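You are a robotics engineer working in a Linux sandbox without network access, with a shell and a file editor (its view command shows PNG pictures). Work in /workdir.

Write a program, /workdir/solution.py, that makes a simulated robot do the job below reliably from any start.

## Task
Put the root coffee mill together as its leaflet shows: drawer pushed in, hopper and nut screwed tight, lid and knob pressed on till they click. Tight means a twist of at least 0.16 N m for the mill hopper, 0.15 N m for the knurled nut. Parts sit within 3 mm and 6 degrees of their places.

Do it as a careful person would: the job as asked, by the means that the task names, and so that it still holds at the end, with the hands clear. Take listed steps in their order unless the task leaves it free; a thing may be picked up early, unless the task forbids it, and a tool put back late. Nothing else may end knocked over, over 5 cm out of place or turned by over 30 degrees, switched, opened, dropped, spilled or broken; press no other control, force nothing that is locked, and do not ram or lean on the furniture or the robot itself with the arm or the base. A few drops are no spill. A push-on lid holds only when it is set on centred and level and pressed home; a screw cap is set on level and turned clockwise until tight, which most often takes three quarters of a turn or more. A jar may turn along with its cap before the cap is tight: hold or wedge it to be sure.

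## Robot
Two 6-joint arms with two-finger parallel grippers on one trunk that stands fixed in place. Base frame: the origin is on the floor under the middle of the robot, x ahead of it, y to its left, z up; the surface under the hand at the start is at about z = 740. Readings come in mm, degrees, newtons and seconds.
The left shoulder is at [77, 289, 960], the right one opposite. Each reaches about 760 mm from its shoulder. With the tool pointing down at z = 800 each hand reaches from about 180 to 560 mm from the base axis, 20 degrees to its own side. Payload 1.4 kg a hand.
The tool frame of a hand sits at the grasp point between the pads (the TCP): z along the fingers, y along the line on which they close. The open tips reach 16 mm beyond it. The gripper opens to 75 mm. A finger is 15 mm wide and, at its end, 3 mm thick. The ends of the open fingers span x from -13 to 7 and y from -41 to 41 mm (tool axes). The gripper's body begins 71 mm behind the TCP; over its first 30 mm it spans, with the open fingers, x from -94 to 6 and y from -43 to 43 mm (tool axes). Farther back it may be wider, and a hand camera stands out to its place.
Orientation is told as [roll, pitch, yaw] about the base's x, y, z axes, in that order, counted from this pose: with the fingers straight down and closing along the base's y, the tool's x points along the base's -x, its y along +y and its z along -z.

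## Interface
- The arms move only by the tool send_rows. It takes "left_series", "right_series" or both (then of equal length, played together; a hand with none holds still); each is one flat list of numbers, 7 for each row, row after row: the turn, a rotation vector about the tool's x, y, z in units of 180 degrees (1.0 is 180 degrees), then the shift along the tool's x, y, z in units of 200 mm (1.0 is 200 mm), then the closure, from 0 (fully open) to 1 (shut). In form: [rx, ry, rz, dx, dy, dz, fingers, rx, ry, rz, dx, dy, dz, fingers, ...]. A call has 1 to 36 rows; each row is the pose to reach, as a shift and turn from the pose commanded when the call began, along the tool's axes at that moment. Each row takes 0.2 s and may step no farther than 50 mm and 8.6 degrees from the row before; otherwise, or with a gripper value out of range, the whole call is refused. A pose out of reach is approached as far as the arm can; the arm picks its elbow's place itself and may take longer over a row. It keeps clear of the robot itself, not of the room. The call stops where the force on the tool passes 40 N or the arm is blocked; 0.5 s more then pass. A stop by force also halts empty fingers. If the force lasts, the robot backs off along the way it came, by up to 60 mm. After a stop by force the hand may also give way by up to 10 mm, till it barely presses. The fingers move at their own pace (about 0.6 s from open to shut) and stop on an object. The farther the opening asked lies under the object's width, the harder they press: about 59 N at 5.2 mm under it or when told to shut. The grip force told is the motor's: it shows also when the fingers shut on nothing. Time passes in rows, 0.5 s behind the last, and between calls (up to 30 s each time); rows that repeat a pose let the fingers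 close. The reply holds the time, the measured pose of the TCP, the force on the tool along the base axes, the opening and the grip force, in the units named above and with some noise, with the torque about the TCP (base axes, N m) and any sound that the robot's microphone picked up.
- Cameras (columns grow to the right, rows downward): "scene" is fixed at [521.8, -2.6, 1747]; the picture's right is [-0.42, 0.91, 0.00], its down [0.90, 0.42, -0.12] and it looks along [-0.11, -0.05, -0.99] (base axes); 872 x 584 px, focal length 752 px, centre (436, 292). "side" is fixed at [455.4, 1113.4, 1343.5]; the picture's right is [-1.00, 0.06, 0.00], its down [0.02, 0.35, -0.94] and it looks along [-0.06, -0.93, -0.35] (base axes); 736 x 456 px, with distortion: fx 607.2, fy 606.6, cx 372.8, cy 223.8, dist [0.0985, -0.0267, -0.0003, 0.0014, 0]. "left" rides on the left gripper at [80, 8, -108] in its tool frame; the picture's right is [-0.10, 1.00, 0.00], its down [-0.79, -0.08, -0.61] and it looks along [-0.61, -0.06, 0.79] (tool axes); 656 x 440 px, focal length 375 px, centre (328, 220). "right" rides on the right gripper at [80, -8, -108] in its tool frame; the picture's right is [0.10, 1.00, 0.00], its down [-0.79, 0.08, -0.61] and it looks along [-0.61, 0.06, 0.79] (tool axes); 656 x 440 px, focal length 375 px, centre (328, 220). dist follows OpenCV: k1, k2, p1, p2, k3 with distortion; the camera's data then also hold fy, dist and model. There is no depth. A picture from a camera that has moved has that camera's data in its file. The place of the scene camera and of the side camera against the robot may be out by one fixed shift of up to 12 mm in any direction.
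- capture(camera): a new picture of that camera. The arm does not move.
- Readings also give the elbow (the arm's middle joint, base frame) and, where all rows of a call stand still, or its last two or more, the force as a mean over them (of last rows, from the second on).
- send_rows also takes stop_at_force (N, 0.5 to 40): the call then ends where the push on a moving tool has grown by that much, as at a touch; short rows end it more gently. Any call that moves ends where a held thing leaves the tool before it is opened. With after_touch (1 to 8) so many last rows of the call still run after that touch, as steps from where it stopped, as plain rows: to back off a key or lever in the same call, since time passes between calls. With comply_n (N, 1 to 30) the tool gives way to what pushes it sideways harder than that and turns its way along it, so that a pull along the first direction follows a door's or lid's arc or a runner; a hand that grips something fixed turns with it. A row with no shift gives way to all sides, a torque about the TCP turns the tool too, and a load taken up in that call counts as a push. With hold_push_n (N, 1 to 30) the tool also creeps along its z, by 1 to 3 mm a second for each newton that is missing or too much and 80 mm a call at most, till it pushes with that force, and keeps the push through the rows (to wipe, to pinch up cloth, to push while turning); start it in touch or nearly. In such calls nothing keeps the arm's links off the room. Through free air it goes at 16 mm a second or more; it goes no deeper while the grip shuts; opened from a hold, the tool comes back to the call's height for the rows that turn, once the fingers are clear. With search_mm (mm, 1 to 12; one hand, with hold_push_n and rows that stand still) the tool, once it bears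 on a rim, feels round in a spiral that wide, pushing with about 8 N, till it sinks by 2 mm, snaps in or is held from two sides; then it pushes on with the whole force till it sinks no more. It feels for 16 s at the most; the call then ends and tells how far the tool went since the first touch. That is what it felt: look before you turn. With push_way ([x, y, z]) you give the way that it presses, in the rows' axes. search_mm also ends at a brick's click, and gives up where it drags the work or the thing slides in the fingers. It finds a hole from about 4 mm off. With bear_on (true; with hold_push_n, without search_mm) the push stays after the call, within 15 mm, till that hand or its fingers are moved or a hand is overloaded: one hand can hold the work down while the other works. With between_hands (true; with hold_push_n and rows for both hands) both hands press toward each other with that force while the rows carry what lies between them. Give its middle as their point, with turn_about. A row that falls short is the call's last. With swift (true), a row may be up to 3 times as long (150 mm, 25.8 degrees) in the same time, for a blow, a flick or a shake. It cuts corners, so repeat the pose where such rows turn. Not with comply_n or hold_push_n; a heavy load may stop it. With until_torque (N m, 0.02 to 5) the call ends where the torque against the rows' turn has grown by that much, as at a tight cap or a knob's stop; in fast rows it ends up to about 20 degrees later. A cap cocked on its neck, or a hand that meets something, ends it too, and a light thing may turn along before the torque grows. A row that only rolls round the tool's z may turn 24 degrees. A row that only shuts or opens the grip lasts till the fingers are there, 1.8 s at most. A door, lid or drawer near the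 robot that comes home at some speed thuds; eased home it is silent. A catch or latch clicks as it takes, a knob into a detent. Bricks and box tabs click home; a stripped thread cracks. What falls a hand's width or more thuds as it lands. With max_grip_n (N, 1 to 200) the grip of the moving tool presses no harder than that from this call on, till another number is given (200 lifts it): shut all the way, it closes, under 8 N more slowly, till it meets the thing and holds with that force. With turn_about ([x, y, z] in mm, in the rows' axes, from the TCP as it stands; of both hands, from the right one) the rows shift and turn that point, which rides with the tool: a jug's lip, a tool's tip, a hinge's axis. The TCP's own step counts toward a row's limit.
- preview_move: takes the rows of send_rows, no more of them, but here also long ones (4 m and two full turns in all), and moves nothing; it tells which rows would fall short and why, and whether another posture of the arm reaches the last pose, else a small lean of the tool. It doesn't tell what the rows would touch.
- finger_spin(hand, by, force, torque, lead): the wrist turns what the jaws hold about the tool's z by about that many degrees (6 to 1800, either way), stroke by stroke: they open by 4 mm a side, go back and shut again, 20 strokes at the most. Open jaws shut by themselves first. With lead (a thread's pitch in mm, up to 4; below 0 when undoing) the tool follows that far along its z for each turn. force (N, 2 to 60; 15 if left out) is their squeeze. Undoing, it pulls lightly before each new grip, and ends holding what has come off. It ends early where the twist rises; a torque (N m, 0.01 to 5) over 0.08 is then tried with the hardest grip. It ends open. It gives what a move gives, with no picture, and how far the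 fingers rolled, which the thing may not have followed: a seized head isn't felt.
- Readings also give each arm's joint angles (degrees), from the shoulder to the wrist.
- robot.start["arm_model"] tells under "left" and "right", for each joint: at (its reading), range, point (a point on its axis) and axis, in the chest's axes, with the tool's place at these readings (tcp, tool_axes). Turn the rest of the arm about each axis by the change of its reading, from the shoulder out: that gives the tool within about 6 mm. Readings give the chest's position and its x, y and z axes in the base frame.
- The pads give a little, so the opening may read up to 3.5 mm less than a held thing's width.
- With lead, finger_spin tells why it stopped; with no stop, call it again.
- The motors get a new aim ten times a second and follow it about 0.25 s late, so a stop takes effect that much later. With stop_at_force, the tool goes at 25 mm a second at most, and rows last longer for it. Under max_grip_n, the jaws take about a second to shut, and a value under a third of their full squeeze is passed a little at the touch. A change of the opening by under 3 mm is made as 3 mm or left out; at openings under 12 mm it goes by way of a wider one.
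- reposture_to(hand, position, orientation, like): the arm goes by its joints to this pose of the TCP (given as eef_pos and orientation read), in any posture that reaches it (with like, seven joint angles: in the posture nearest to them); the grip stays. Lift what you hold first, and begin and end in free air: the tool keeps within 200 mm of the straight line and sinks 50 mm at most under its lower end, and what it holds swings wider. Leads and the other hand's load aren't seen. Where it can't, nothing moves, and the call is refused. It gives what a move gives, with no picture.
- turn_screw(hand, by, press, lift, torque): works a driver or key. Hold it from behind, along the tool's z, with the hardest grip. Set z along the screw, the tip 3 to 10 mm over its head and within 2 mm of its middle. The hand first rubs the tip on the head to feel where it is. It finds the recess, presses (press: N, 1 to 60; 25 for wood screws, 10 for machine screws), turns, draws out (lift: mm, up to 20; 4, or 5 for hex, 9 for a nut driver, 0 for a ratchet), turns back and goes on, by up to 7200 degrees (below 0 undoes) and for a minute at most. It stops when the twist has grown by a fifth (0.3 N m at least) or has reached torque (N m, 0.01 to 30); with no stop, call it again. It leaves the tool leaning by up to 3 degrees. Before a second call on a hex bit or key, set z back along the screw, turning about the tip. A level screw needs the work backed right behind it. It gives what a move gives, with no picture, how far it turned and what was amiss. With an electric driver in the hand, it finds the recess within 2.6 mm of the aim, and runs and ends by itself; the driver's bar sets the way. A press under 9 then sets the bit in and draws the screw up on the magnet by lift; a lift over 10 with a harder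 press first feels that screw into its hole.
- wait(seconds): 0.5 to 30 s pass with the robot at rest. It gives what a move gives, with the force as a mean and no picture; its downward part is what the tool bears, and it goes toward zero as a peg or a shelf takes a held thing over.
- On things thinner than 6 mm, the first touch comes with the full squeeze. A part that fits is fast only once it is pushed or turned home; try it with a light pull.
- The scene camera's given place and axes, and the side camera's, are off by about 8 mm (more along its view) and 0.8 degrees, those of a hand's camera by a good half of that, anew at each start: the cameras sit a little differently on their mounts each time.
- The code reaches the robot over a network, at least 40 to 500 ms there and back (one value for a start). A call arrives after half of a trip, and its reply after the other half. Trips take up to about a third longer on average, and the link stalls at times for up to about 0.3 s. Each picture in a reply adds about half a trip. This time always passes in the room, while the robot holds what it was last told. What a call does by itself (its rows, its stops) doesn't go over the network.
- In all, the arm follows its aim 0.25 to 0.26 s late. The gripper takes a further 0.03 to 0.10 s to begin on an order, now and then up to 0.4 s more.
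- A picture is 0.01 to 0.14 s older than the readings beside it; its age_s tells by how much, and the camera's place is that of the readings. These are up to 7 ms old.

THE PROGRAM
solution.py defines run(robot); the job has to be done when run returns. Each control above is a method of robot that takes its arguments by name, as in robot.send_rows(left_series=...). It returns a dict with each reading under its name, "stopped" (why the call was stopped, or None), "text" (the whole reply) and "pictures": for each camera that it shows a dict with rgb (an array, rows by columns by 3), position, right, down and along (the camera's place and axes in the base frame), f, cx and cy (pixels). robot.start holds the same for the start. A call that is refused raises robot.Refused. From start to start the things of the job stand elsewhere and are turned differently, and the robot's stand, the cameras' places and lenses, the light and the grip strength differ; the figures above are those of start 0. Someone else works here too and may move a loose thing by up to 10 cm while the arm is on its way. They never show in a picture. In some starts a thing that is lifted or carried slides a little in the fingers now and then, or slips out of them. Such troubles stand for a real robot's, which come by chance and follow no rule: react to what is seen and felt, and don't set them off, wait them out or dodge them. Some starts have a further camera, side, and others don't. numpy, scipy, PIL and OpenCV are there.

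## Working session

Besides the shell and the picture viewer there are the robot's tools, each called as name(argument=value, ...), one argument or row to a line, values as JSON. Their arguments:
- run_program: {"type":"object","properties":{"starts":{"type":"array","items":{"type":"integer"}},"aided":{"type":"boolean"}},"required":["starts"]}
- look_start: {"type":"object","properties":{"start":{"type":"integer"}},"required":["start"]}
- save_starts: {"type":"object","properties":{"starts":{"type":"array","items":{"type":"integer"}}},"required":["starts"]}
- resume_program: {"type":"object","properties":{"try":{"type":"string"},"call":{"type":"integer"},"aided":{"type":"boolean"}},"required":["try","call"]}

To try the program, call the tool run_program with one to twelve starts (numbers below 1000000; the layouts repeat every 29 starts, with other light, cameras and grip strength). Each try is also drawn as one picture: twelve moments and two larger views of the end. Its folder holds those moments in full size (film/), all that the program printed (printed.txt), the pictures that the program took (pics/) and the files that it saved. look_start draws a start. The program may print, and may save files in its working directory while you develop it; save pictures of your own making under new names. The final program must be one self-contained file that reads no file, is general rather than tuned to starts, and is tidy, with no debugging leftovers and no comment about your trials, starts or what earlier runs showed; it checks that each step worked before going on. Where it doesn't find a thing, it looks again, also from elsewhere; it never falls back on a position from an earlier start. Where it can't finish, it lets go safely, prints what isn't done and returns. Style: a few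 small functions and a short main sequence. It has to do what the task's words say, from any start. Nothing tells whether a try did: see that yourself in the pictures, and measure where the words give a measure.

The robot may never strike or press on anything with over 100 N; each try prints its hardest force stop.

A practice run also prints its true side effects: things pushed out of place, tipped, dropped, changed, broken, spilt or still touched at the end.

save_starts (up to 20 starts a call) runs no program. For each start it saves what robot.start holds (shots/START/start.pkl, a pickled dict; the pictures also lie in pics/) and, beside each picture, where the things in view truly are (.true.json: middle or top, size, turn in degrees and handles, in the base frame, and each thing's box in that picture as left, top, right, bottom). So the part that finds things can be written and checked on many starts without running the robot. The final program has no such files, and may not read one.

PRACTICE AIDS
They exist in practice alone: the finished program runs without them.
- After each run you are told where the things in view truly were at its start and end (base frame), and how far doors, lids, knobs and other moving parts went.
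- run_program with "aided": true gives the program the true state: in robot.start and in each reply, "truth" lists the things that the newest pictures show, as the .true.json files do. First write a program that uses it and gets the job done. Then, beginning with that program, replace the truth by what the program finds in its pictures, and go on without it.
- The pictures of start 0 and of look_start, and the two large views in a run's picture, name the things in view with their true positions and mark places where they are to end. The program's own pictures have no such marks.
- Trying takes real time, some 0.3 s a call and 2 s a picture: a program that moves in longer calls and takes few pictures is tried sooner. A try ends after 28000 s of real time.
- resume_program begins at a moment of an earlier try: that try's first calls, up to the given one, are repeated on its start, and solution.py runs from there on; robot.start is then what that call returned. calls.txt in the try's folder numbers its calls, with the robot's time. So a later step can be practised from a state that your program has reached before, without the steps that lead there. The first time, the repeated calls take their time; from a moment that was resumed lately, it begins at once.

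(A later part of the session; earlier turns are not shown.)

run_program(
  starts=[5,7,13,18,21,10,11,26,17,19,8,14],
)

```text
start 5: the program ran to its end; ended at 2814 s after 1002 calls; force stops 0; side effects: none; picture: runs/037_start5/film.png
truly, at the start (base frame, mm): mill drawer middle [527.0, 46.0, 758.0], turned 173.0 degrees; burr spindle middle [398.0, -218.0, 794.0], turned -137.0 degrees; ring burr middle [291.0, -146.0, 748.0], turned 138.0 degrees; spacer ring middle [447.0, -375.0, 744.0], turned -132.0 degrees; mill crank middle [417.0, -294.0, 753.0], turned 63.0 degrees; mill hopper middle [661.0, -66.0, 765.0], turned 131.0 degrees; hopper lid middle [430.0, -78.0, 749.0], turned 52.0 degrees; knurled nut middle [618.0, -115.0, 748.0], turned -143.0 degrees; crank knob middle [321.0, -235.0, 754.0], turned 76.0 degrees; roof peg middle [216.0, -416.0, 760.0], turned -135.0 degrees; spindle block middle [398.0, -218.0, 748.0], turned -137.0 degrees; peg block middle [199.0, -433.0, 751.0], turned -135.0 degrees; roof peg middle [182.0, -450.0, 760.0], turned -135.0 degrees; leaf drying tray middle [100.0, -341.0, 751.0], turned -135.0 degrees; vent cowl middle [242.0, -511.0, 755.0], turned -135.0 degrees; root drying tray middle [118.0, -542.0, 751.0], turned -135.0 degrees
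truly, at the end (base frame, mm): mill drawer middle [515.0, -133.0, 770.0], turned -135.0 degrees; burr spindle middle [528.0, -147.0, 856.0], turned 37.0 degrees; ring burr middle [528.0, -147.0, 828.0], turned 108.0 degrees; spacer ring middle [528.0, -146.0, 887.0], turned -116.0 degrees; mill crank middle [505.0, -169.0, 905.0], turned -135.0 degrees; mill hopper middle [528.0, -146.0, 845.0], turned -61.0 degrees; hopper lid middle [528.0, -146.0, 874.0], turned 33.0 degrees; knurled nut middle [527.0, -147.0, 909.0], turned -7.0 degrees; crank knob middle [481.0, -193.0, 915.0], turned 76.0 degrees; roof peg middle [182.0, -450.0, 760.0], turned -135.0 degrees; root drying tray middle [118.0, -542.0, 751.0], turned -135.0 degrees; roof peg middle [216.0, -416.0, 760.0], turned -135.0 degrees; vent cowl middle [242.0, -511.0, 755.0], turned -135.0 degrees; peg block middle [199.0, -433.0, 751.0], turned -135.0 degrees; flower drying tray middle [-6.0, -447.0, 751.0], turned -135.0 degrees; leaf drying tray middle [100.0, -341.0, 751.0], turned -135.0 degrees
truly, parts that move: yellow mailer right inner wall turns from 90 (shut) to 0 (open) degrees: 0 at the start, 0 to 0 on the way, 0 at the end; yellow mailer right wall top turns from 90 (shut) to 0 (open) degrees: 0 at the start, 0 to 0 on the way, 0 at the end; yellow mailer right back ear turns from 90 (shut) to 0 (open) degrees: 0 at the start, 0 to 0 on the way, 0 at the end
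Trouble with the nut: the fingers missed the nut
Trouble with the nut: the fingers missed the nut
Trouble with the nut: the right arm did not arrive: out of reach
Trouble with the nut: the right arm did not arrive: out of reach
Trouble with the nut: the right arm did not arrive: out of reach
Trouble with the nut: the nut does not screw down
The mill is put together.

start 7: the program ran to its end; ended at 1121 s after 365 calls; force stops 0; side effects: none; picture: runs/037_start7/film.png
truly, at the start (base frame, mm): mill drawer middle [427.0, -162.0, 758.0], turned -10.0 degrees; burr spindle middle [474.0, -268.0, 794.0], turned -166.0 degrees; ring burr middle [543.0, 6.0, 748.0], turned -86.0 degrees; spacer ring middle [672.0, -116.0, 744.0], turned -37.0 degrees; mill crank middle [518.0, 131.0, 753.0], turned -25.0 degrees; mill hopper middle [654.0, 17.0, 765.0], turned -94.0 degrees; hopper lid middle [363.0, -300.0, 749.0], turned -169.0 degrees; knurled nut middle [284.0, -32.0, 748.0], turned -166.0 degrees; crank knob middle [439.0, 67.0, 754.0], turned 171.0 degrees; roof peg middle [252.0, -380.0, 760.0], turned -135.0 degrees; spindle block middle [474.0, -268.0, 748.0], turned -166.0 degrees; peg block middle [235.0, -397.0, 751.0], turned -135.0 degrees; roof peg middle [218.0, -414.0, 760.0], turned -135.0 degrees; leaf drying tray middle [136.0, -305.0, 751.0], turned -135.0 degrees; vent cowl middle [277.0, -475.0, 755.0], turned -135.0 degrees; coffee mill leaflet middle [676.0, -308.0, 873.0], turned -138.0 degrees
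truly, at the end (base frame, mm): mill drawer middle [551.0, -97.0, 770.0], turned -135.0 degrees; burr spindle middle [564.0, -111.0, 856.0], turned -150.0 degrees; ring burr middle [564.0, -111.0, 828.0], turned -88.0 degrees; spacer ring middle [665.0, -106.0, 744.0], turned -36.0 degrees; mill crank middle [518.0, 131.0, 753.0], turned -25.0 degrees; mill hopper middle [564.0, -111.0, 845.0], turned 15.0 degrees; hopper lid middle [564.0, -111.0, 874.0], turned -123.0 degrees; knurled nut middle [284.0, -32.0, 748.0], turned -166.0 degrees; crank knob middle [439.0, 67.0, 754.0], turned 171.0 degrees; root drying tray middle [153.0, -507.0, 751.0], turned -135.0 degrees; roof peg middle [218.0, -414.0, 760.0], turned -135.0 degrees; vent cowl middle [277.0, -475.0, 755.0], turned -135.0 degrees; peg block middle [235.0, -397.0, 751.0], turned -135.0 degrees; roof peg middle [252.0, -380.0, 760.0], turned -135.0 degrees; leaf drying tray middle [136.0, -305.0, 751.0], turned -135.0 degrees; drying safe leaflet middle [227.0, -863.0, 873.0], turned -135.0 degrees
truly, parts that move: yellow mailer right inner wall turns from 90 (shut) to 0 (open) degrees: 0 at the start, 0 to 0 on the way, 0 at the end; yellow mailer right wall top turns from 90 (shut) to 0 (open) degrees: 0 at the start, 0 to 0 on the way, 0 at the end
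Trouble with the lid: a pose is out of reach of the right arm
Trouble with the spacer: the fingers missed the spacer
Trouble with the spacer: there is no way to take the spacer
Trouble with the spacer: there is no way to take the spacer
Trouble with the spacer: there is no way to take the spacer
Trouble with the spacer: there is no way to take the spacer
Trouble with the spacer: there is no way to take the spacer
Not done: spacer, crank, nut, knob

start 13: the program ran to its end; ended at 2102 s after 626 calls; force stops 0; side effects: none; picture: runs/037_start13/film.png
truly, at the start (base frame, mm): mill drawer middle [556.0, 115.0, 758.0], turned -55.0 degrees; burr spindle middle [388.0, -169.0, 794.0], turned -137.0 degrees; ring burr middle [435.0, -247.0, 748.0], turned 114.0 degrees; spacer ring middle [293.0, -234.0, 744.0], turned -64.0 degrees; mill crank middle [228.0, -123.0, 753.0], turned 74.0 degrees; mill hopper middle [656.0, 58.0, 765.0], turned 172.0 degrees; hopper lid middle [345.0, 1.0, 749.0], turned 14.0 degrees; knurled nut middle [398.0, -94.0, 748.0], turned -137.0 degrees; crank knob middle [618.0, -87.0, 754.0], turned 18.0 degrees; spindle block middle [388.0, -169.0, 748.0], turned -137.0 degrees; roof peg middle [216.0, -345.0, 760.0], turned -135.0 degrees; peg block middle [199.0, -362.0, 751.0], turned -135.0 degrees; roof peg middle [182.0, -379.0, 760.0], turned -135.0 degrees; vent cowl middle [242.0, -440.0, 755.0], turned -135.0 degrees; leaf drying tray middle [100.0, -270.0, 751.0], turned -135.0 degrees; coffee mill leaflet middle [700.0, -238.0, 873.0], turned -126.0 degrees
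truly, at the end (base frame, mm): mill drawer middle [515.0, -62.0, 770.0], turned -135.0 degrees; burr spindle middle [528.0, -76.0, 856.0], turned -140.0 degrees; ring burr middle [528.0, -76.0, 828.0], turned 133.0 degrees; spacer ring middle [528.0, -76.0, 888.0], turned -118.0 degrees; mill crank middle [506.0, -99.0, 905.0], turned -133.0 degrees; mill hopper middle [528.0, -76.0, 845.0], turned -35.0 degrees; hopper lid middle [528.0, -76.0, 874.0], turned -2.0 degrees; knurled nut middle [528.0, -76.0, 909.0], turned -2.0 degrees; crank knob middle [618.0, -87.0, 754.0], turned 18.0 degrees; root drying tray middle [118.0, -472.0, 751.0], turned -135.0 degrees; roof peg middle [182.0, -379.0, 760.0], turned -135.0 degrees; vent cowl middle [242.0, -440.0, 755.0], turned -135.0 degrees; peg block middle [199.0, -362.0, 751.0], turned -135.0 degrees; roof peg middle [216.0, -345.0, 760.0], turned -135.0 degrees; drying safe leaflet middle [191.0, -828.0, 873.0], turned -135.0 degrees; leaf drying tray middle [100.0, -270.0, 751.0], turned -135.0 degrees
truly, parts that move: yellow mailer right inner wall turns from 90 (shut) to 0 (open) degrees: 0 at the start, 0 to 0 on the way, 0 at the end
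Trouble with the knob: a pose is out of reach of the right arm
Trouble with the knob: the right arm did not arrive: out of reach
Trouble with the knob: there is no way to take the knob
Trouble with the knob: there is no way to take the knob
Trouble with the knob: there is no way to take the knob
Trouble with the knob: there is no way to take the knob
Trouble with the knob: there is no way to take the knob
Not done: knob, crank

start 18: the program ran to its end; ended at 2529 s after 762 calls; force stops 0; side effects: none; picture: runs/037_start18/film.png
truly, at the start (base frame, mm): mill drawer middle [631.0, 57.0, 758.0], turned 45.0 degrees; burr spindle middle [423.0, -307.0, 794.0], turned -146.0 degrees; ring burr middle [448.0, -41.0, 748.0], turned -3.0 degrees; spacer ring middle [225.0, -143.0, 744.0], turned 5.0 degrees; mill crank middle [382.0, -110.0, 753.0], turned 156.0 degrees; mill hopper middle [754.0, -90.0, 765.0], turned -67.0 degrees; hopper lid middle [558.0, -255.0, 749.0], turned -131.0 degrees; knurled nut middle [548.0, 44.0, 748.0], turned 167.0 degrees; crank knob middle [408.0, 64.0, 754.0], turned 79.0 degrees; spindle block middle [423.0, -307.0, 748.0], turned -146.0 degrees; roof peg middle [216.0, -416.0, 760.0], turned -135.0 degrees; peg block middle [199.0, -433.0, 751.0], turned -135.0 degrees; roof peg middle [182.0, -450.0, 760.0], turned -135.0 degrees; leaf drying tray middle [100.0, -341.0, 751.0], turned -135.0 degrees; vent cowl middle [242.0, -511.0, 755.0], turned -135.0 degrees; root drying tray middle [118.0, -542.0, 751.0], turned -135.0 degrees
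truly, at the end (base frame, mm): mill drawer middle [515.0, -133.0, 770.0], turned -135.0 degrees; burr spindle middle [528.0, -147.0, 856.0], turned 129.0 degrees; ring burr middle [528.0, -146.0, 828.0], turned -32.0 degrees; spacer ring middle [528.0, -147.0, 887.0], turned -74.0 degrees; mill crank middle [505.0, -170.0, 905.0], turned -134.0 degrees; mill hopper middle [528.0, -146.0, 845.0], turned 53.0 degrees; hopper lid middle [528.0, -146.0, 874.0], turned -88.0 degrees; knurled nut middle [528.0, -147.0, 909.0], turned -152.0 degrees; crank knob middle [482.0, -194.0, 915.0], turned 49.0 degrees; roof peg middle [182.0, -450.0, 760.0], turned -135.0 degrees; root drying tray middle [118.0, -542.0, 751.0], turned -135.0 degrees; vent cowl middle [242.0, -511.0, 755.0], turned -135.0 degrees; roof peg middle [216.0, -416.0, 760.0], turned -135.0 degrees; peg block middle [199.0, -433.0, 751.0], turned -135.0 degrees; leaf drying tray middle [100.0, -341.0, 751.0], turned -135.0 degrees; drying safe leaflet middle [191.0, -899.0, 873.0], turned -135.0 degrees
truly, parts that move: yellow mailer right inner wall turns from 90 (shut) to 0 (open) degrees: 0 at the start, 0 to 0 on the way, 0 at the end; yellow mailer right wall top turns from 90 (shut) to 0 (open) degrees: 0 at the start, 0 to 0 on the way, 0 at the end; yellow mailer right outer wall turns from 90 (shut) to 0 (open) degrees: -0 at the start, -0 to -0 on the way, -0 at the end; yellow mailer right lid wing turns from 90 (shut) to 0 (open) degrees: 0 at the start, 0 to 0 on the way, 0 at the end; yellow mailer right back ear turns from 90 (shut) to 0 (open) degrees: 0 at the start, 0 to 0 on the way, 0 at the end; yellow mailer right front ear turns from 90 (shut) to 0 (open) degrees: -0 at the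 start, -0 to -0 on the way, -0 at the end
Trouble with the hopper: the right hand is held up
Trouble with the hopper: the right arm did not arrive: out of reach
The mill is put together.

start 21: the program ran to its end; ended at 2099 s after 724 calls; force stops 0; side effects: none; picture: runs/037_start21/film.png
truly, at the start (base frame, mm): mill drawer middle [369.0, 71.0, 758.0], turned -146.0 degrees; burr spindle middle [473.0, -233.0, 794.0], turned -125.0 degrees; ring burr middle [221.0, -218.0, 748.0], turned 55.0 degrees; spacer ring middle [376.0, -78.0, 744.0], turned -161.0 degrees; mill crank middle [462.0, 5.0, 753.0], turned 149.0 degrees; mill hopper middle [594.0, -7.0, 765.0], turned 152.0 degrees; hopper lid middle [324.0, -276.0, 749.0], turned 154.0 degrees; knurled nut middle [556.0, -179.0, 748.0], turned 13.0 degrees; crank knob middle [292.0, -16.0, 754.0], turned 25.0 degrees; spindle block middle [473.0, -233.0, 748.0], turned -125.0 degrees; roof peg middle [181.0, -380.0, 760.0], turned -135.0 degrees; peg block middle [164.0, -397.0, 751.0], turned -135.0 degrees; roof peg middle [147.0, -414.0, 760.0], turned -135.0 degrees; vent cowl middle [206.0, -475.0, 755.0], turned -135.0 degrees; leaf drying tray middle [65.0, -305.0, 751.0], turned -135.0 degrees; coffee mill leaflet middle [667.0, -286.0, 873.0], turned -135.0 degrees
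truly, at the end (base frame, mm): mill drawer middle [480.0, -97.0, 770.0], turned -135.0 degrees; burr spindle middle [493.0, -111.0, 856.0], turned 158.0 degrees; ring burr middle [493.0, -111.0, 828.0], turned -81.0 degrees; spacer ring middle [493.0, -111.0, 887.0], turned -179.0 degrees; mill crank middle [501.0, -79.0, 905.0], turned 76.0 degrees; mill hopper middle [493.0, -111.0, 845.0], turned -55.0 degrees; hopper lid middle [493.0, -111.0, 874.0], turned -176.0 degrees; knurled nut middle [493.0, -110.0, 909.0], turned -78.0 degrees; crank knob middle [292.0, -16.0, 754.0], turned 25.0 degrees; spindle block middle [475.0, -232.0, 748.0], turned -125.0 degrees; coffee mill leaflet middle [667.0, -286.0, 873.0], turned -135.0 degrees; wrapped soap middle [733.0, 179.0, 749.0], turned -50.0 degrees; root coffee carton middle [627.0, 278.0, 750.0], turned -38.0 degrees; roof peg middle [181.0, -380.0, 760.0], turned -135.0 degrees; vent cowl middle [206.0, -475.0, 755.0], turned -135.0 degrees; roof peg middle [147.0, -414.0, 760.0], turned -135.0 degrees
truly, parts that move: yellow mailer right inner wall turns from 90 (shut) to 0 (open) degrees: 0 at the start, 0 to 0 on the way, 0 at the end; yellow mailer right back ear turns from 90 (shut) to 0 (open) degrees: 0 at the start, 0 to 0 on the way, 0 at the end; yellow mailer right lid wing turns from 90 (shut) to 0 (open) degrees: 0 at the start, 0 to 0 on the way, 0 at the end; yellow mailer right wall top turns from 90 (shut) to 0 (open) degrees: 0 at the start, 0 to 0 on the way, 0 at the end; yellow mailer right outer wall turns from 90 (shut) to 0 (open) degrees: -0 at the start, -0 to -0 on the way, -0 at the end
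Trouble with the burr: the right arm did not arrive: out of reach
Trouble with the burr: the burr has shifted in the fingers
Trouble with the nut: the nut does not screw down
Trouble with the nut: the right arm did not arrive: out of reach
Trouble with the nut: the right arm did not arrive: out of reach
Trouble with the nut: the right arm did not arrive: out of reach
Trouble with the nut: the right arm did not arrive: out of reach
Trouble with the nut: the right arm did not arrive: out of reach
Trouble with the hands: the right arm did not arrive: out of reach
Trouble with the hands: the right arm did not arrive: out of reach
Trouble with the hands: the right arm did not arrive: out of reach
Trouble with the hands: the right arm did not arrive: out of reach
Trouble with the hands: the right arm did not arrive: out of reach
Not done: nut, knob, crank

start 10: the program ran to its end; ended at 2134 s after 797 calls; force stops 1, the hardest at 49 N; side effects: none; picture: runs/037_start10/film.png
truly, at the start (base frame, mm): mill drawer middle [295.0, 358.0, 758.0], turned 93.0 degrees; burr spindle middle [428.0, 176.0, 794.0], turned -95.0 degrees; ring burr middle [258.0, 455.0, 748.0], turned 98.0 degrees; spacer ring middle [266.0, 167.0, 744.0], turned 129.0 degrees; mill crank middle [318.0, 99.0, 753.0], turned 96.0 degrees; mill hopper middle [458.0, 469.0, 765.0], turned 106.0 degrees; hopper lid middle [452.0, 17.0, 749.0], turned 161.0 degrees; knurled nut middle [373.0, 478.0, 748.0], turned -122.0 degrees; crank knob middle [524.0, 305.0, 754.0], turned 98.0 degrees; roof peg middle [397.0, -91.0, 760.0], turned -90.0 degrees; leaf drying tray middle [262.0, -120.0, 751.0], turned -90.0 degrees; roof peg middle [397.0, -139.0, 760.0],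 turned -90.0 degrees; peg block middle [397.0, -115.0, 751.0], turned -90.0 degrees; spindle block middle [428.0, 176.0, 748.0], turned -95.0 degrees; vent cowl middle [482.0, -140.0, 755.0], turned -90.0 degrees; flower drying tray middle [262.0, -270.0, 751.0], turned -90.0 degrees
truly, at the end (base frame, mm): mill drawer middle [408.0, 321.0, 770.0], turned -90.0 degrees; burr spindle middle [427.0, 320.0, 856.0], turned -8.0 degrees; ring burr middle [428.0, 320.0, 828.0], turned 99.0 degrees; spacer ring middle [427.0, 320.0, 887.0], turned -170.0 degrees; mill crank middle [427.0, 287.0, 905.0], turned -91.0 degrees; mill hopper middle [427.0, 320.0, 845.0], turned -132.0 degrees; hopper lid middle [427.0, 320.0, 874.0], turned -169.0 degrees; knurled nut middle [427.0, 319.0, 909.0], turned -116.0 degrees; crank knob middle [427.0, 254.0, 915.0], turned -98.0 degrees; safe roof middle [272.0, -655.0, 757.0], turned -90.0 degrees; root coffee carton middle [247.0, 690.0, 750.0], turned 7.0 degrees; mesh screen middle [457.0, -631.0, 799.0], turned 0.0 degrees; flower drying tray middle [262.0, -270.0, 751.0], turned -90.0 degrees
truly, parts that move: yellow mailer right inner wall turns from 90 (shut) to 0 (open) degrees: 0 at the start, 0 to 0 on the way, 0 at the end; yellow mailer right wall top turns from 90 (shut) to 0 (open) degrees: 0 at the start, 0 to 0 on the way, 0 at the end; yellow mailer right outer wall turns from 90 (shut) to 0 (open) degrees: -0 at the start, -0 to -0 on the way, -0 at the end
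Trouble with the drawer: the left arm did not arrive: stopped in row 33 (left hand): the force on the tool passed its limit at 49 N (the readings are from after the stop) (hand on the robot's body); the commanded pose is now the measured one
Trouble with the nut: the nut is not seen
Trouble with the knob: the knob has shifted in the fingers
The mill is put together.

start 11: the program ran to its end; ended at 265 s after 86 calls; force stops 1, the hardest at 70 N; side effects: none; picture: runs/037_start11/film.png
truly, at the start (base frame, mm): mill drawer middle [221.0, 458.0, 758.0], turned -149.0 degrees; burr spindle middle [523.0, 223.0, 794.0], turned -102.0 degrees; ring burr middle [207.0, 267.0, 748.0], turned 170.0 degrees; spacer ring middle [438.0, 241.0, 744.0], turned 128.0 degrees; mill crank middle [322.0, 142.0, 753.0], turned -36.0 degrees; mill hopper middle [351.0, 480.0, 765.0], turned 114.0 degrees; hopper lid middle [302.0, 258.0, 749.0], turned 152.0 degrees; knurled nut middle [568.0, 517.0, 748.0], turned 160.0 degrees; crank knob middle [447.0, 492.0, 754.0], turned -160.0 degrees; leaf drying tray middle [262.0, -70.0, 751.0], turned -90.0 degrees; roof peg middle [397.0, -41.0, 760.0], turned -90.0 degrees; roof peg middle [397.0, -89.0, 760.0], turned -90.0 degrees; peg block middle [397.0, -65.0, 751.0], turned -90.0 degrees; vent cowl middle [482.0, -90.0, 755.0], turned -90.0 degrees; flower drying tray middle [262.0, -220.0, 751.0], turned -90.0 degrees; root drying tray middle [417.0, -200.0, 751.0], turned -90.0 degrees
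truly, at the end (base frame, mm): mill drawer middle [375.0, 370.0, 769.0], turned -90.0 degrees; burr spindle middle [523.0, 223.0, 794.0], turned -102.0 degrees; ring burr middle [207.0, 267.0, 748.0], turned 170.0 degrees; spacer ring middle [438.0, 241.0, 744.0], turned 128.0 degrees; mill crank middle [322.0, 142.0, 753.0], turned -36.0 degrees; mill hopper middle [351.0, 480.0, 765.0], turned 114.0 degrees; hopper lid middle [302.0, 258.0, 749.0], turned 152.0 degrees; knurled nut middle [568.0, 517.0, 748.0], turned 160.0 degrees; crank knob middle [447.0, 492.0, 754.0], turned -160.0 degrees; safe roof middle [272.0, -605.0, 757.0], turned -90.0 degrees; root coffee carton middle [247.0, 740.0, 750.0], turned 7.0 degrees; mesh screen middle [457.0, -581.0, 799.0], turned 0.0 degrees; flower drying tray middle [262.0, -220.0, 751.0], turned -90.0 degrees
truly, parts that move: yellow mailer right inner wall turns from 90 (shut) to 0 (open) degrees: 0 at the start, 0 to 0 on the way, 0 at the end; yellow mailer right wall top turns from 90 (shut) to 0 (open) degrees: 0 at the start, 0 to 0 on the way, 0 at the end
Trouble with the drawer: the left arm did not arrive: out of reach
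Trouble with the drawer: the left arm did not arrive: stopped in row 23 (left hand): the force on the tool passed its limit at 70 N (the readings are from after the stop) (hand on the robot's body); the commanded pose is now the measured one
Trouble with the drawer: the left arm did not arrive: out of reach
Trouble with the drawer: the left arm did not arrive: out of reach
Trouble with the drawer: the left arm did not arrive: out of reach
Trouble with the drawer: the left arm did not arrive: out of reach
Not done: drawer, spindle, burr, hopper, lid, spacer, crank, nut, knob

start 26: the program ran to its end; ended at 2345 s after 770 calls; force stops 1, the hardest at 40 N; side effects: none; picture: runs/037_start26/film.png
truly, at the start (base frame, mm): mill drawer middle [542.0, 2.0, 758.0], turned -119.0 degrees; burr spindle middle [404.0, -223.0, 794.0], turned -133.0 degrees; ring burr middle [314.0, -61.0, 748.0], turned -160.0 degrees; spacer ring middle [451.0, -189.0, 744.0], turned 63.0 degrees; mill crank middle [395.0, 70.0, 753.0], turned 44.0 degrees; mill hopper middle [644.0, -111.0, 765.0], turned 50.0 degrees; hopper lid middle [496.0, -297.0, 749.0], turned 121.0 degrees; knurled nut middle [442.0, -20.0, 748.0], turned 106.0 degrees; crank knob middle [638.0, 63.0, 754.0], turned -108.0 degrees; spindle block middle [404.0, -223.0, 748.0], turned -133.0 degrees; roof peg middle [181.0, -380.0, 760.0], turned -135.0 degrees; peg block middle [164.0, -397.0, 751.0], turned -135.0 degrees; leaf drying tray middle [65.0, -305.0, 751.0], turned -135.0 degrees; roof peg middle [147.0, -414.0, 760.0], turned -135.0 degrees; vent cowl middle [206.0, -475.0, 755.0], turned -135.0 degrees
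truly, at the end (base frame, mm): mill drawer middle [480.0, -98.0, 770.0], turned -135.0 degrees; burr spindle middle [493.0, -111.0, 856.0], turned -51.0 degrees; ring burr middle [492.0, -111.0, 828.0], turned -175.0 degrees; spacer ring middle [492.0, -111.0, 887.0], turned 19.0 degrees; mill crank middle [470.0, -135.0, 905.0], turned -134.0 degrees; mill hopper middle [493.0, -111.0, 845.0], turned 159.0 degrees; hopper lid middle [493.0, -111.0, 874.0], turned 152.0 degrees; knurled nut middle [492.0, -112.0, 909.0], turned -147.0 degrees; crank knob middle [447.0, -158.0, 915.0], turned -77.0 degrees; roof peg middle [147.0, -414.0, 760.0], turned -135.0 degrees; root drying tray middle [83.0, -507.0, 751.0], turned -135.0 degrees; vent cowl middle [206.0, -475.0, 755.0], turned -135.0 degrees; roof peg middle [181.0, -380.0, 760.0], turned -135.0 degrees; peg block middle [164.0, -397.0, 751.0], turned -135.0 degrees; leaf drying tray middle [65.0, -305.0, 751.0], turned -135.0 degrees; drying safe leaflet middle [156.0, -863.0, 873.0], turned -135.0 degrees
truly, parts that move: yellow mailer right inner wall turns from 90 (shut) to 0 (open) degrees: 0 at the start, 0 to 0 on the way, 0 at the end; yellow mailer right back ear turns from 90 (shut) to 0 (open) degrees: 0 at the start, 0 to 0 on the way, 0 at the end
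Trouble with the drawer: the drawer has shifted in the fingers
Trouble with the spacer: the right arm did not arrive: stopped in row 6 (right hand): the force on the tool passed its limit at 40 N (the readings are from after the stop); the commanded pose is now the measured one
The mill is put together.

start 17: the program ran to its end; ended at 2118 s after 724 calls; force stops 1, the hardest at 70 N; side effects: none; picture: runs/037_start17/film.png
truly, at the start (base frame, mm): mill drawer middle [522.0, 336.0, 758.0], turned 95.0 degrees; burr spindle middle [339.0, 283.0, 794.0], turned -93.0 degrees; ring burr middle [469.0, 253.0, 748.0], turned -56.0 degrees; spacer ring middle [318.0, 402.0, 744.0], turned -137.0 degrees; mill crank middle [323.0, 115.0, 753.0], turned 178.0 degrees; mill hopper middle [351.0, 607.0, 765.0], turned -56.0 degrees; hopper lid middle [243.0, 455.0, 749.0], turned 0.0 degrees; knurled nut middle [346.0, 495.0, 748.0], turned 79.0 degrees; crank knob middle [541.0, 503.0, 754.0], turned 61.0 degrees; root drying tray middle [417.0, -150.0, 751.0], turned -90.0 degrees; flower drying tray middle [262.0, -170.0, 751.0], turned -90.0 degrees; mesh screen middle [457.0, -531.0, 799.0], turned 0.0 degrees; roof peg middle [397.0, -39.0, 760.0], turned -90.0 degrees; spindle block middle [339.0, 283.0, 748.0], turned -93.0 degrees; vent cowl middle [482.0, -40.0, 755.0], turned -90.0 degrees; safe roof middle [272.0, -555.0, 757.0], turned -90.0 degrees
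truly, at the end (base frame, mm): mill drawer middle [408.0, 420.0, 770.0], turned -90.0 degrees; burr spindle middle [427.0, 420.0, 856.0], turned -9.0 degrees; ring burr middle [427.0, 420.0, 828.0], turned -40.0 degrees; spacer ring middle [427.0, 420.0, 887.0], turned 158.0 degrees; mill crank middle [426.0, 387.0, 905.0], turned -91.0 degrees; mill hopper middle [427.0, 420.0, 845.0], turned 51.0 degrees; hopper lid middle [427.0, 420.0, 874.0], turned -45.0 degrees; knurled nut middle [427.0, 419.0, 909.0], turned 37.0 degrees; crank knob middle [425.0, 354.0, 915.0], turned 60.0 degrees; safe roof middle [272.0, -555.0, 757.0], turned -90.0 degrees; mesh screen middle [457.0, -531.0, 799.0], turned 0.0 degrees; root coffee carton middle [247.0, 790.0, 750.0], turned 7.0 degrees
truly, parts that move: yellow mailer right inner wall turns from 90 (shut) to 0 (open) degrees: 0 at the start, 0 to 0 on the way, 0 at the end; yellow mailer right wall top turns from 90 (shut) to 0 (open) degrees: 0 at the start, 0 to 0 on the way, 0 at the end; yellow mailer right outer wall turns from 90 (shut) to 0 (open) degrees: -0 at the start, -0 to -0 on the way, -0 at the end
Trouble with the drawer: the left arm did not arrive: stopped in row 31 (left hand): the force on the tool passed its limit at 70 N (the readings are from after the stop) (hand on the robot's body); the commanded pose is now the measured one
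Trouble with the nut: the nut does not screw down
Trouble with the nut: the nut is not seen
The mill is put together.

start 19: the program ran to its end; ended at 3500 s after 1171 calls; force stops 0; side effects: none; picture: runs/037_start19/film.png
truly, at the start (base frame, mm): mill drawer middle [489.0, 134.0, 758.0], turned 14.0 degrees; burr spindle middle [636.0, 173.0, 794.0], turned -102.0 degrees; ring burr middle [657.0, 389.0, 748.0], turned -67.0 degrees; spacer ring middle [417.0, 89.0, 744.0], turned 164.0 degrees; mill crank middle [469.0, 440.0, 753.0], turned -130.0 degrees; mill hopper middle [575.0, 520.0, 765.0], turned -23.0 degrees; hopper lid middle [381.0, 333.0, 749.0], turned -140.0 degrees; knurled nut middle [433.0, 550.0, 748.0], turned 96.0 degrees; crank knob middle [397.0, 442.0, 754.0], turned 10.0 degrees; flower drying tray middle [362.0, -270.0, 751.0], turned -90.0 degrees; root drying tray middle [517.0, -250.0, 751.0], turned -90.0 degrees; roof peg middle [497.0, -139.0, 760.0], turned -90.0 degrees; leaf drying tray middle [362.0, -120.0, 751.0], turned -90.0 degrees; peg block middle [497.0, -115.0, 751.0], turned -90.0 degrees; roof peg middle [497.0, -91.0, 760.0], turned -90.0 degrees; vent cowl middle [582.0, -140.0, 755.0], turned -90.0 degrees
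truly, at the end (base frame, mm): mill drawer middle [508.0, 320.0, 770.0], turned -90.0 degrees; burr spindle middle [527.0, 320.0, 856.0], turned -10.0 degrees; ring burr middle [527.0, 320.0, 828.0], turned -68.0 degrees; spacer ring middle [527.0, 320.0, 887.0], turned -176.0 degrees; mill crank middle [526.0, 287.0, 905.0], turned -92.0 degrees; mill hopper middle [527.0, 320.0, 845.0], turned 85.0 degrees; hopper lid middle [527.0, 320.0, 874.0], turned -131.0 degrees; knurled nut middle [527.0, 319.0, 909.0], turned 107.0 degrees; crank knob middle [524.0, 254.0, 915.0], turned 38.0 degrees; safe roof middle [372.0, -655.0, 757.0], turned -90.0 degrees; root coffee carton middle [347.0, 690.0, 750.0], turned 7.0 degrees; flower drying tray middle [362.0, -270.0, 751.0], turned -90.0 degrees
truly, parts that move: yellow mailer right inner wall turns from 90 (shut) to 0 (open) degrees: 0 at the start, 0 to 0 on the way, 0 at the end; yellow mailer right wall top turns from 90 (shut) to 0 (open) degrees: 0 at the start, 0 to 0 on the way, 0 at the end; yellow mailer right outer wall turns from 90 (shut) to 0 (open) degrees: -0 at the start, -0 to -0 on the way, -0 at the end; yellow mailer right front ear turns from 90 (shut) to 0 (open) degrees: -0 at the start, -0 to -0 on the way, -0 at the end; yellow mailer right back ear turns from 90 (shut) to 0 (open) degrees: 0 at the start, 0 to 0 on the way, 0 at the end; yellow mailer right lid wing turns from 90 (shut) to 0 (open) degrees: 0 at the start, 0 to 0 on the way, 0 at the end
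Trouble with the lid: the left arm did not arrive: stopped in row 9 (left hand): the held thing left the tool; the commanded pose is now the measured one
Trouble with the nut: the nut does not screw down
Trouble with the nut: the nut does not screw down
The mill is put together.

start 8: the program ran to its end; ended at 2450 s after 785 calls; force stops 1, the hardest at 40 N; side effects: none; picture: runs/037_start8/film.png
truly, at the start (base frame, mm): mill drawer middle [511.0, 97.0, 758.0], turned 46.0 degrees; burr spindle middle [423.0, -150.0, 794.0], turned -164.0 degrees; ring burr middle [485.0, -316.0, 748.0], turned 98.0 degrees; spacer ring middle [387.0, -255.0, 744.0], turned 42.0 degrees; mill crank middle [443.0, 32.0, 753.0], turned -54.0 degrees; mill hopper middle [672.0, -91.0, 765.0], turned 130.0 degrees; hopper lid middle [357.0, -8.0, 749.0], turned -66.0 degrees; knurled nut middle [649.0, 47.0, 748.0], turned 9.0 degrees; crank knob middle [608.0, 160.0, 754.0], turned 120.0 degrees; spindle block middle [423.0, -150.0, 748.0], turned -164.0 degrees; roof peg middle [216.0, -345.0, 760.0], turned -135.0 degrees; leaf drying tray middle [100.0, -270.0, 751.0], turned -135.0 degrees; peg block middle [199.0, -362.0, 751.0], turned -135.0 degrees; roof peg middle [182.0, -379.0, 760.0], turned -135.0 degrees; vent cowl middle [242.0, -440.0, 755.0], turned -135.0 degrees
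truly, at the end (base frame, mm): mill drawer middle [515.0, -62.0, 770.0], turned -135.0 degrees; burr spindle middle [528.0, -76.0, 856.0], turned -143.0 degrees; ring burr middle [528.0, -75.0, 828.0], turned 128.0 degrees; spacer ring middle [528.0, -76.0, 887.0], turned 71.0 degrees; mill crank middle [505.0, -99.0, 905.0], turned -136.0 degrees; mill hopper middle [528.0, -76.0, 845.0], turned -108.0 degrees; hopper lid middle [528.0, -76.0, 874.0], turned -79.0 degrees; knurled nut middle [527.0, -76.0, 909.0], turned 64.0 degrees; crank knob middle [481.0, -122.0, 915.0], turned 136.0 degrees; root drying tray middle [118.0, -472.0, 751.0], turned -135.0 degrees; roof peg middle [182.0, -379.0, 760.0], turned -135.0 degrees; vent cowl middle [242.0, -440.0, 755.0], turned -135.0 degrees; roof peg middle [216.0, -345.0, 760.0], turned -135.0 degrees; peg block middle [199.0, -362.0, 751.0], turned -135.0 degrees; drying safe leaflet middle [191.0, -828.0, 873.0], turned -135.0 degrees; leaf drying tray middle [100.0, -270.0, 751.0], turned -135.0 degrees
truly, parts that move: yellow mailer right inner wall turns from 90 (shut) to 0 (open) degrees: 0 at the start, 0 to 0 on the way, 0 at the end; yellow mailer right wall top turns from 90 (shut) to 0 (open) degrees: 0 at the start, 0 to 0 on the way, 0 at the end; yellow mailer right outer wall turns from 90 (shut) to 0 (open) degrees: -0 at the start, -0 to -0 on the way, -0 at the end
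Trouble with the drawer: the right arm did not arrive: out of reach
Trouble with the drawer: the right arm did not arrive: out of reach
Trouble with the drawer: the right arm did not arrive: out of reach
Trouble with the drawer: the right arm did not arrive: out of reach
Trouble with the crank: the right arm did not arrive: stopped in row 9 (right hand): the held thing left the tool; the commanded pose is now the measured one
Trouble with the crank: the right arm did not arrive: stopped in row 7 (right hand): the force on the tool passed its limit at 40 N (the readings are from after the stop); the commanded pose is now the measured one
Trouble with the crank: the left arm did not arrive: stopped in row 8 (left hand): the held thing left the tool; the commanded pose is now the measured one
The mill is put together.

start 14: the program ran to its end; ended at 2358 s after 718 calls; force stops 0; side effects: none; picture: runs/037_start14/film.png
truly, at the start (base frame, mm): mill drawer middle [657.0, -184.0, 758.0], turned -70.0 degrees; burr spindle middle [434.0, -202.0, 794.0], turned -148.0 degrees; ring burr middle [357.0, -158.0, 748.0], turned -44.0 degrees; spacer ring middle [431.0, 42.0, 744.0], turned -163.0 degrees; mill crank middle [500.0, 152.0, 753.0], turned 85.0 degrees; mill hopper middle [553.0, -294.0, 765.0], turned 114.0 degrees; hopper lid middle [253.0, -122.0, 749.0], turned -58.0 degrees; knurled nut middle [659.0, -52.0, 748.0], turned 168.0 degrees; crank knob middle [419.0, -117.0, 754.0], turned 77.0 degrees; spindle block middle [434.0, -202.0, 748.0], turned -148.0 degrees; roof peg middle [252.0, -380.0, 760.0], turned -135.0 degrees; peg block middle [235.0, -397.0, 751.0], turned -135.0 degrees; roof peg middle [218.0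, -414.0, 760.0], turned -135.0 degrees; vent cowl middle [277.0, -475.0, 755.0], turned -135.0 degrees; leaf drying tray middle [136.0, -305.0, 751.0], turned -135.0 degrees; root drying tray middle [153.0, -507.0, 751.0], turned -135.0 degrees
truly, at the end (base frame, mm): mill drawer middle [551.0, -97.0, 770.0], turned -135.0 degrees; burr spindle middle [563.0, -111.0, 856.0], turned -52.0 degrees; ring burr middle [564.0, -111.0, 828.0], turned -60.0 degrees; spacer ring middle [563.0, -111.0, 887.0], turned 167.0 degrees; mill crank middle [541.0, -134.0, 905.0], turned -135.0 degrees; mill hopper middle [564.0, -111.0, 845.0], turned -92.0 degrees; hopper lid middle [564.0, -111.0, 874.0], turned -162.0 degrees; knurled nut middle [563.0, -112.0, 909.0], turned -73.0 degrees; crank knob middle [517.0, -158.0, 915.0], turned 60.0 degrees; root drying tray middle [153.0, -507.0, 751.0], turned -135.0 degrees; roof peg middle [218.0, -414.0, 760.0], turned -135.0 degrees; flower drying tray middle [30.0, -412.0, 751.0], turned -135.0 degrees; vent cowl middle [277.0, -475.0, 755.0], turned -135.0 degrees; roof peg middle [252.0, -380.0, 760.0], turned -135.0 degrees; peg block middle [235.0, -397.0, 751.0], turned -135.0 degrees; leaf drying tray middle [136.0, -305.0, 751.0], turned -135.0 degrees
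truly, parts that move: yellow mailer right inner wall turns from 90 (shut) to 0 (open) degrees: 0 at the start, 0 to 0 on the way, 0 at the end; yellow mailer right wall top turns from 90 (shut) to 0 (open) degrees: 0 at the start, 0 to 0 on the way, 0 at the end; yellow mailer right outer wall turns from 90 (shut) to 0 (open) degrees: -0 at the start, -0 to -0 on the way, -0 at the end; yellow mailer right front ear turns from 90 (shut) to 0 (open) degrees: -0 at the start, -0 to -0 on the way, -0 at the end
Trouble with the drawer: the right arm did not arrive: stopped in row 8 (right hand): the held thing left the tool; the commanded pose is now the measured one
Trouble with the lid: the right arm did not arrive: stopped in row 5 (right hand): the held thing left the tool; the commanded pose is now the measured one
The mill is put together.
```

```bash
cd /workdir; for s in 10 11 17; do echo == $s; grep -n -B7 -m1 "robot's body" runs/037_start$s/dbg.txt | grep -v " fit " | sed 's/  */ /g' | cut -c1-140; done; echo; grep -h "EVENT.*reach" runs/037*/dbg.txt | sed 's/^\[[0-9]*\] //; s/[0-9]\+/N/g' | sort | uniq -c | sort -rn | cut -c1-220; cat dev/where.py
```

```text
== 10
63-[36] (wide) 0.46 0.50 [ 0.8 0. -0.3 -0.1 -1. 0.7]
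64-[36] AT [48.5 0.9 11.7] [-0.1 -1.2] yaw -1.0 gap 5.7 lag [ 0.2 0.1 0.1 -0.2 -0.1 0.1]
65-[36] t=131 leave drawer
66-[39] follow l 7 miss [ 1. -0.4 1.5] 
67-[41] EVENT {'stopped': 'stopped in row 33 (left hand): the force on the tool passed its limit at 49 N (the readings are from after the'}
68:[41] TROUBLE the left arm did not arrive: stopped in row 33 (left hand): the force on the tool passed its limit at 49 N (the readings are
== 11
68-[37] AT [83.6 -0.7 13.1] [-0. 0.3] yaw -0.1 gap 5.9 lag [-0.1 0.1 -0.1 0.1 -0.1 -0. ]
69-[38] follow l 8 miss [-0.6 0.8 1.7] contact
72-[39] AT [49.2 -0.9 13.3] [-0.1 -0.2] yaw 0.3 gap 5.9 lag [-0.3 0.3 0. -0.4 0.3 -0.3]
73-[39] t=134 leave drawer
74-[42] follow l 7 miss [1.4 0.1 1.8] 
75:[44] EVENT {'reach': "rm can: row 16 (row 16: the arm would meet the robot's body; short by 25.0 mm and 2.0 degrees)\nright_eef_pos: [120
== 17
103-[68] follow l 8 miss [-0.1 0. 1.1] contact
106-[69] AT [47.7 -0.7 12.4] [-0.1 0.1] yaw 0.4 gap 5.9 lag [-0. 0.3 -0.1 -0. 0. 0.1]
107-[69] t=230 leave drawer
108-[72] follow l 7 miss [ 0.3 -1.1 0.6] 
109-[74] EVENT {'stopped': 'stopped in row 31 (left hand): the force on the tool passed its limit at 70 N (the readings are from after the'}
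110:[74] TROUBLE the left arm did not arrive: stopped in row 31 (left hand): the force on the tool passed its limit at 70 N (the readings ar

     13 EVENT {'reach': 'rm can: row N (row N: joint N at its end (N is at the shoulder); short by N.N mm and N.N degrees)\nright joints allow a turn about '}
      7 EVENT {'reach': 'rm can: row N (row N: joint N at its end (N is at the shoulder); short by N.N mm and N.N degrees)\nright joints allow a turn about'}
      6 EVENT {'reach': "rm can: row N (row N: the arm would meet the robot's body; short by N.N mm and N.N degrees)\nright_eef_pos: [N.N, -N.N, N.N]"}
      5 EVENT {'reach': "rm can: row N (row N: the arm would meet the robot's body; short by N.N mm and N.N degrees)\nright_eef_pos: [N.N, -N.N, N"}
      3 EVENT {'stopped': "stopped in row N (right hand): the arm was blocked (arm near the robot's body); the commanded pose is now the ", 'reach': "rm can: row N (row N: the arm would meet the robot's body; short by N.
      3 EVENT {'reach': "rm can: row N (row N: the arm would meet the robot's body; short by N.N mm and N.N degrees)\nright joints allow a turn about the to"}
      3 EVENT {'reach': "rm can: row N (row N: the arm would meet the robot's body; short by N.N mm and N.N degrees)\nright joints allow a turn about the "}
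      2 EVENT {'reach': 'rm can: row N (row N: joint N at its end (N is at the shoulder); short by N.N mm and N.N degrees)\nright joints allow a turn abo'}
      2 EVENT {'reach': "rm can: row N (row N: the arm can't take that pose from this posture; short by N.N mm and N.N degrees)\nright joints allow a turn a"}
      1 EVENT {'the right forearm leant on something, up to N N': '', 'reach': "rm can: row N (row N: the arm is stretched; short by N.N mm and N.N degrees)\nright joints allow a turn about the tool's z of: ["}
      1 EVENT {'reach': "rm can: row N (row N: the arm would meet the robot's body; short by N.N mm and N.N degrees)\nright joints allow a turn about the"}
"""where.py RUN x y z a b [max]: crops of hand pictures around a base point"""
import sys,pickle,glob,cv2,numpy as np; sys.path.insert(0,'/workdir/dev'); import rd, ov
p=sorted(glob.glob(f'/workdir/runs/{sys.argv[1]}*'))[0]; P=np.array([*map(float,sys.argv[2:5]),1]); a,b=map(int,sys.argv[5:7]); mx=int((sys.argv+[24])[7])
L=rd.load(p,False); V={f['n']:f['view'] for f in ov.fits(p)}; ims=[]
for n,v in V.items():
    if a<=n<=b and L[n][2]['pictures']:
        pc=list(L[n][2]['pictures'].values())[0]; l=np.linalg.inv(v)@P
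        if l[2]<20: continue
        u=l[:2]/l[2]*pc['f']+(pc['cx'],pc['cy'])
        if 5<u[0]<650 and 5<u[1]<435: ims.append((n,pc,u,l[2]))
print([i[0] for i in ims]); ims=ims[::len(ims)//mx+1]; out=[]
for n,pc,u,d in ims:
    im=cv2.imdecode(np.frombuffer(pc['rgb'],np.uint8),1); z=200/(140*pc['f']/d)
    im=cv2.warpAffine(im,np.array([[z,0,100-z*u[0]],[0,z,100-z*u[1]]]),(200,200),flags=cv2.INTER_CUBIC); cv2.putText(im,str(n),(3,14),0,0.5,(255,255,255),1); out.append(im)
rd.sheet(out,6,bgr=True)
```

```bash
cd /workdir; ls; ls dev src; wc -l src/*; cat dev/build.sh; cat dev/show.sh; cat dev/sum.sh
```

```text
dev
pics
runs
shots
solution.py
src
start0
dev:
ba.py
build.sh
cases.py
ck.py
drop.py
dry.py
exam.pkl
fake.py
fing.py
geo.py
kin.py
lib0.py
log.py
mkexam.py
ov.py
plot.py
rd.py
refine.py
scenes.py
show.sh
slips.py
sol.py
sum.sh
t7.py
t_align.py
t_exam.py
t_exam2.py
t_right.py
t_still.py
tdet.py
tight.py
tight2.py
top.py
tplan.py
tq.sh
tr.py
track.py
trem.py
views.py
vis.py
where.py

src:
1_geometry.py
2_shapes.py
3_vision.py
4_arm.py
5_bench.py
6_plan.py
7_hands.py
8_job.py
   134 src/1_geometry.py
   210 src/2_shapes.py
   258 src/3_vision.py
   215 src/4_arm.py
   257 src/5_bench.py
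   393 src/6_plan.py
   361 src/7_hands.py
   372 src/8_job.py
  2200 total
#!/bin/bash
# usage: build.sh [extra files appended]
cd /workdir; cat src/[1-9]*.py > dev/sol.py; cp dev/sol.py solution.py
for f in "$@"; do cat $f >> solution.py; done
python3 -c "import ast;ast.parse(open('/workdir/solution.py').read())"
#!/bin/bash
# show.sh RUN 'from regex' [lines] ['drop regex']
sed -n "/$2/,\$p" /workdir/runs/$1/dbg.txt | grep -v "${4:- fit \| follow }" | sed 's/ gap [0-9.]* lag.*//; s/  */ /g; s/\[ /[/g; s/; the commanded pose.*//' | cut -c1-130 | head -${3:-60}
#!/bin/bash
grep "STEP\|DROP\|EXAM\|TRUE\|CARRY\|FAIL\|FETCHED\|END\|INSPECT\|TROUBLE" /workdir/runs/$1/dbg.txt | sed -n "/STEP.* $2/,/STEP/p" | grep -v "FAIL\|TROUBLE dropped" | grep -v "${4:-XXX}" | python3 -c "
import sys,re
last=None
for l in sys.stdin:
    l=re.sub(r' +',' ',l.strip()).replace('[ ','[').split('; the comm')[0]
    if ' TRUE ' in l:
        m=re.search(r\"centre': \[(.*?)\].*?yaw': (.*?),.*?tilt': (\d+)\",l); v=m and ' '.join(m.groups()).replace('.0','').replace(',','')
        print(' T',v,end='') if v!=last else 0; last=v; continue
    l=re.sub(r'(\d)\.\d*',r'\1',l).replace('array','').replace(\"'aside',\",'')
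    if 'False' in l and 'EXAM' in l: l=l.split(' ->')[0]
    print('\n'+l,end='')
print()" | head -${3:-60}
```

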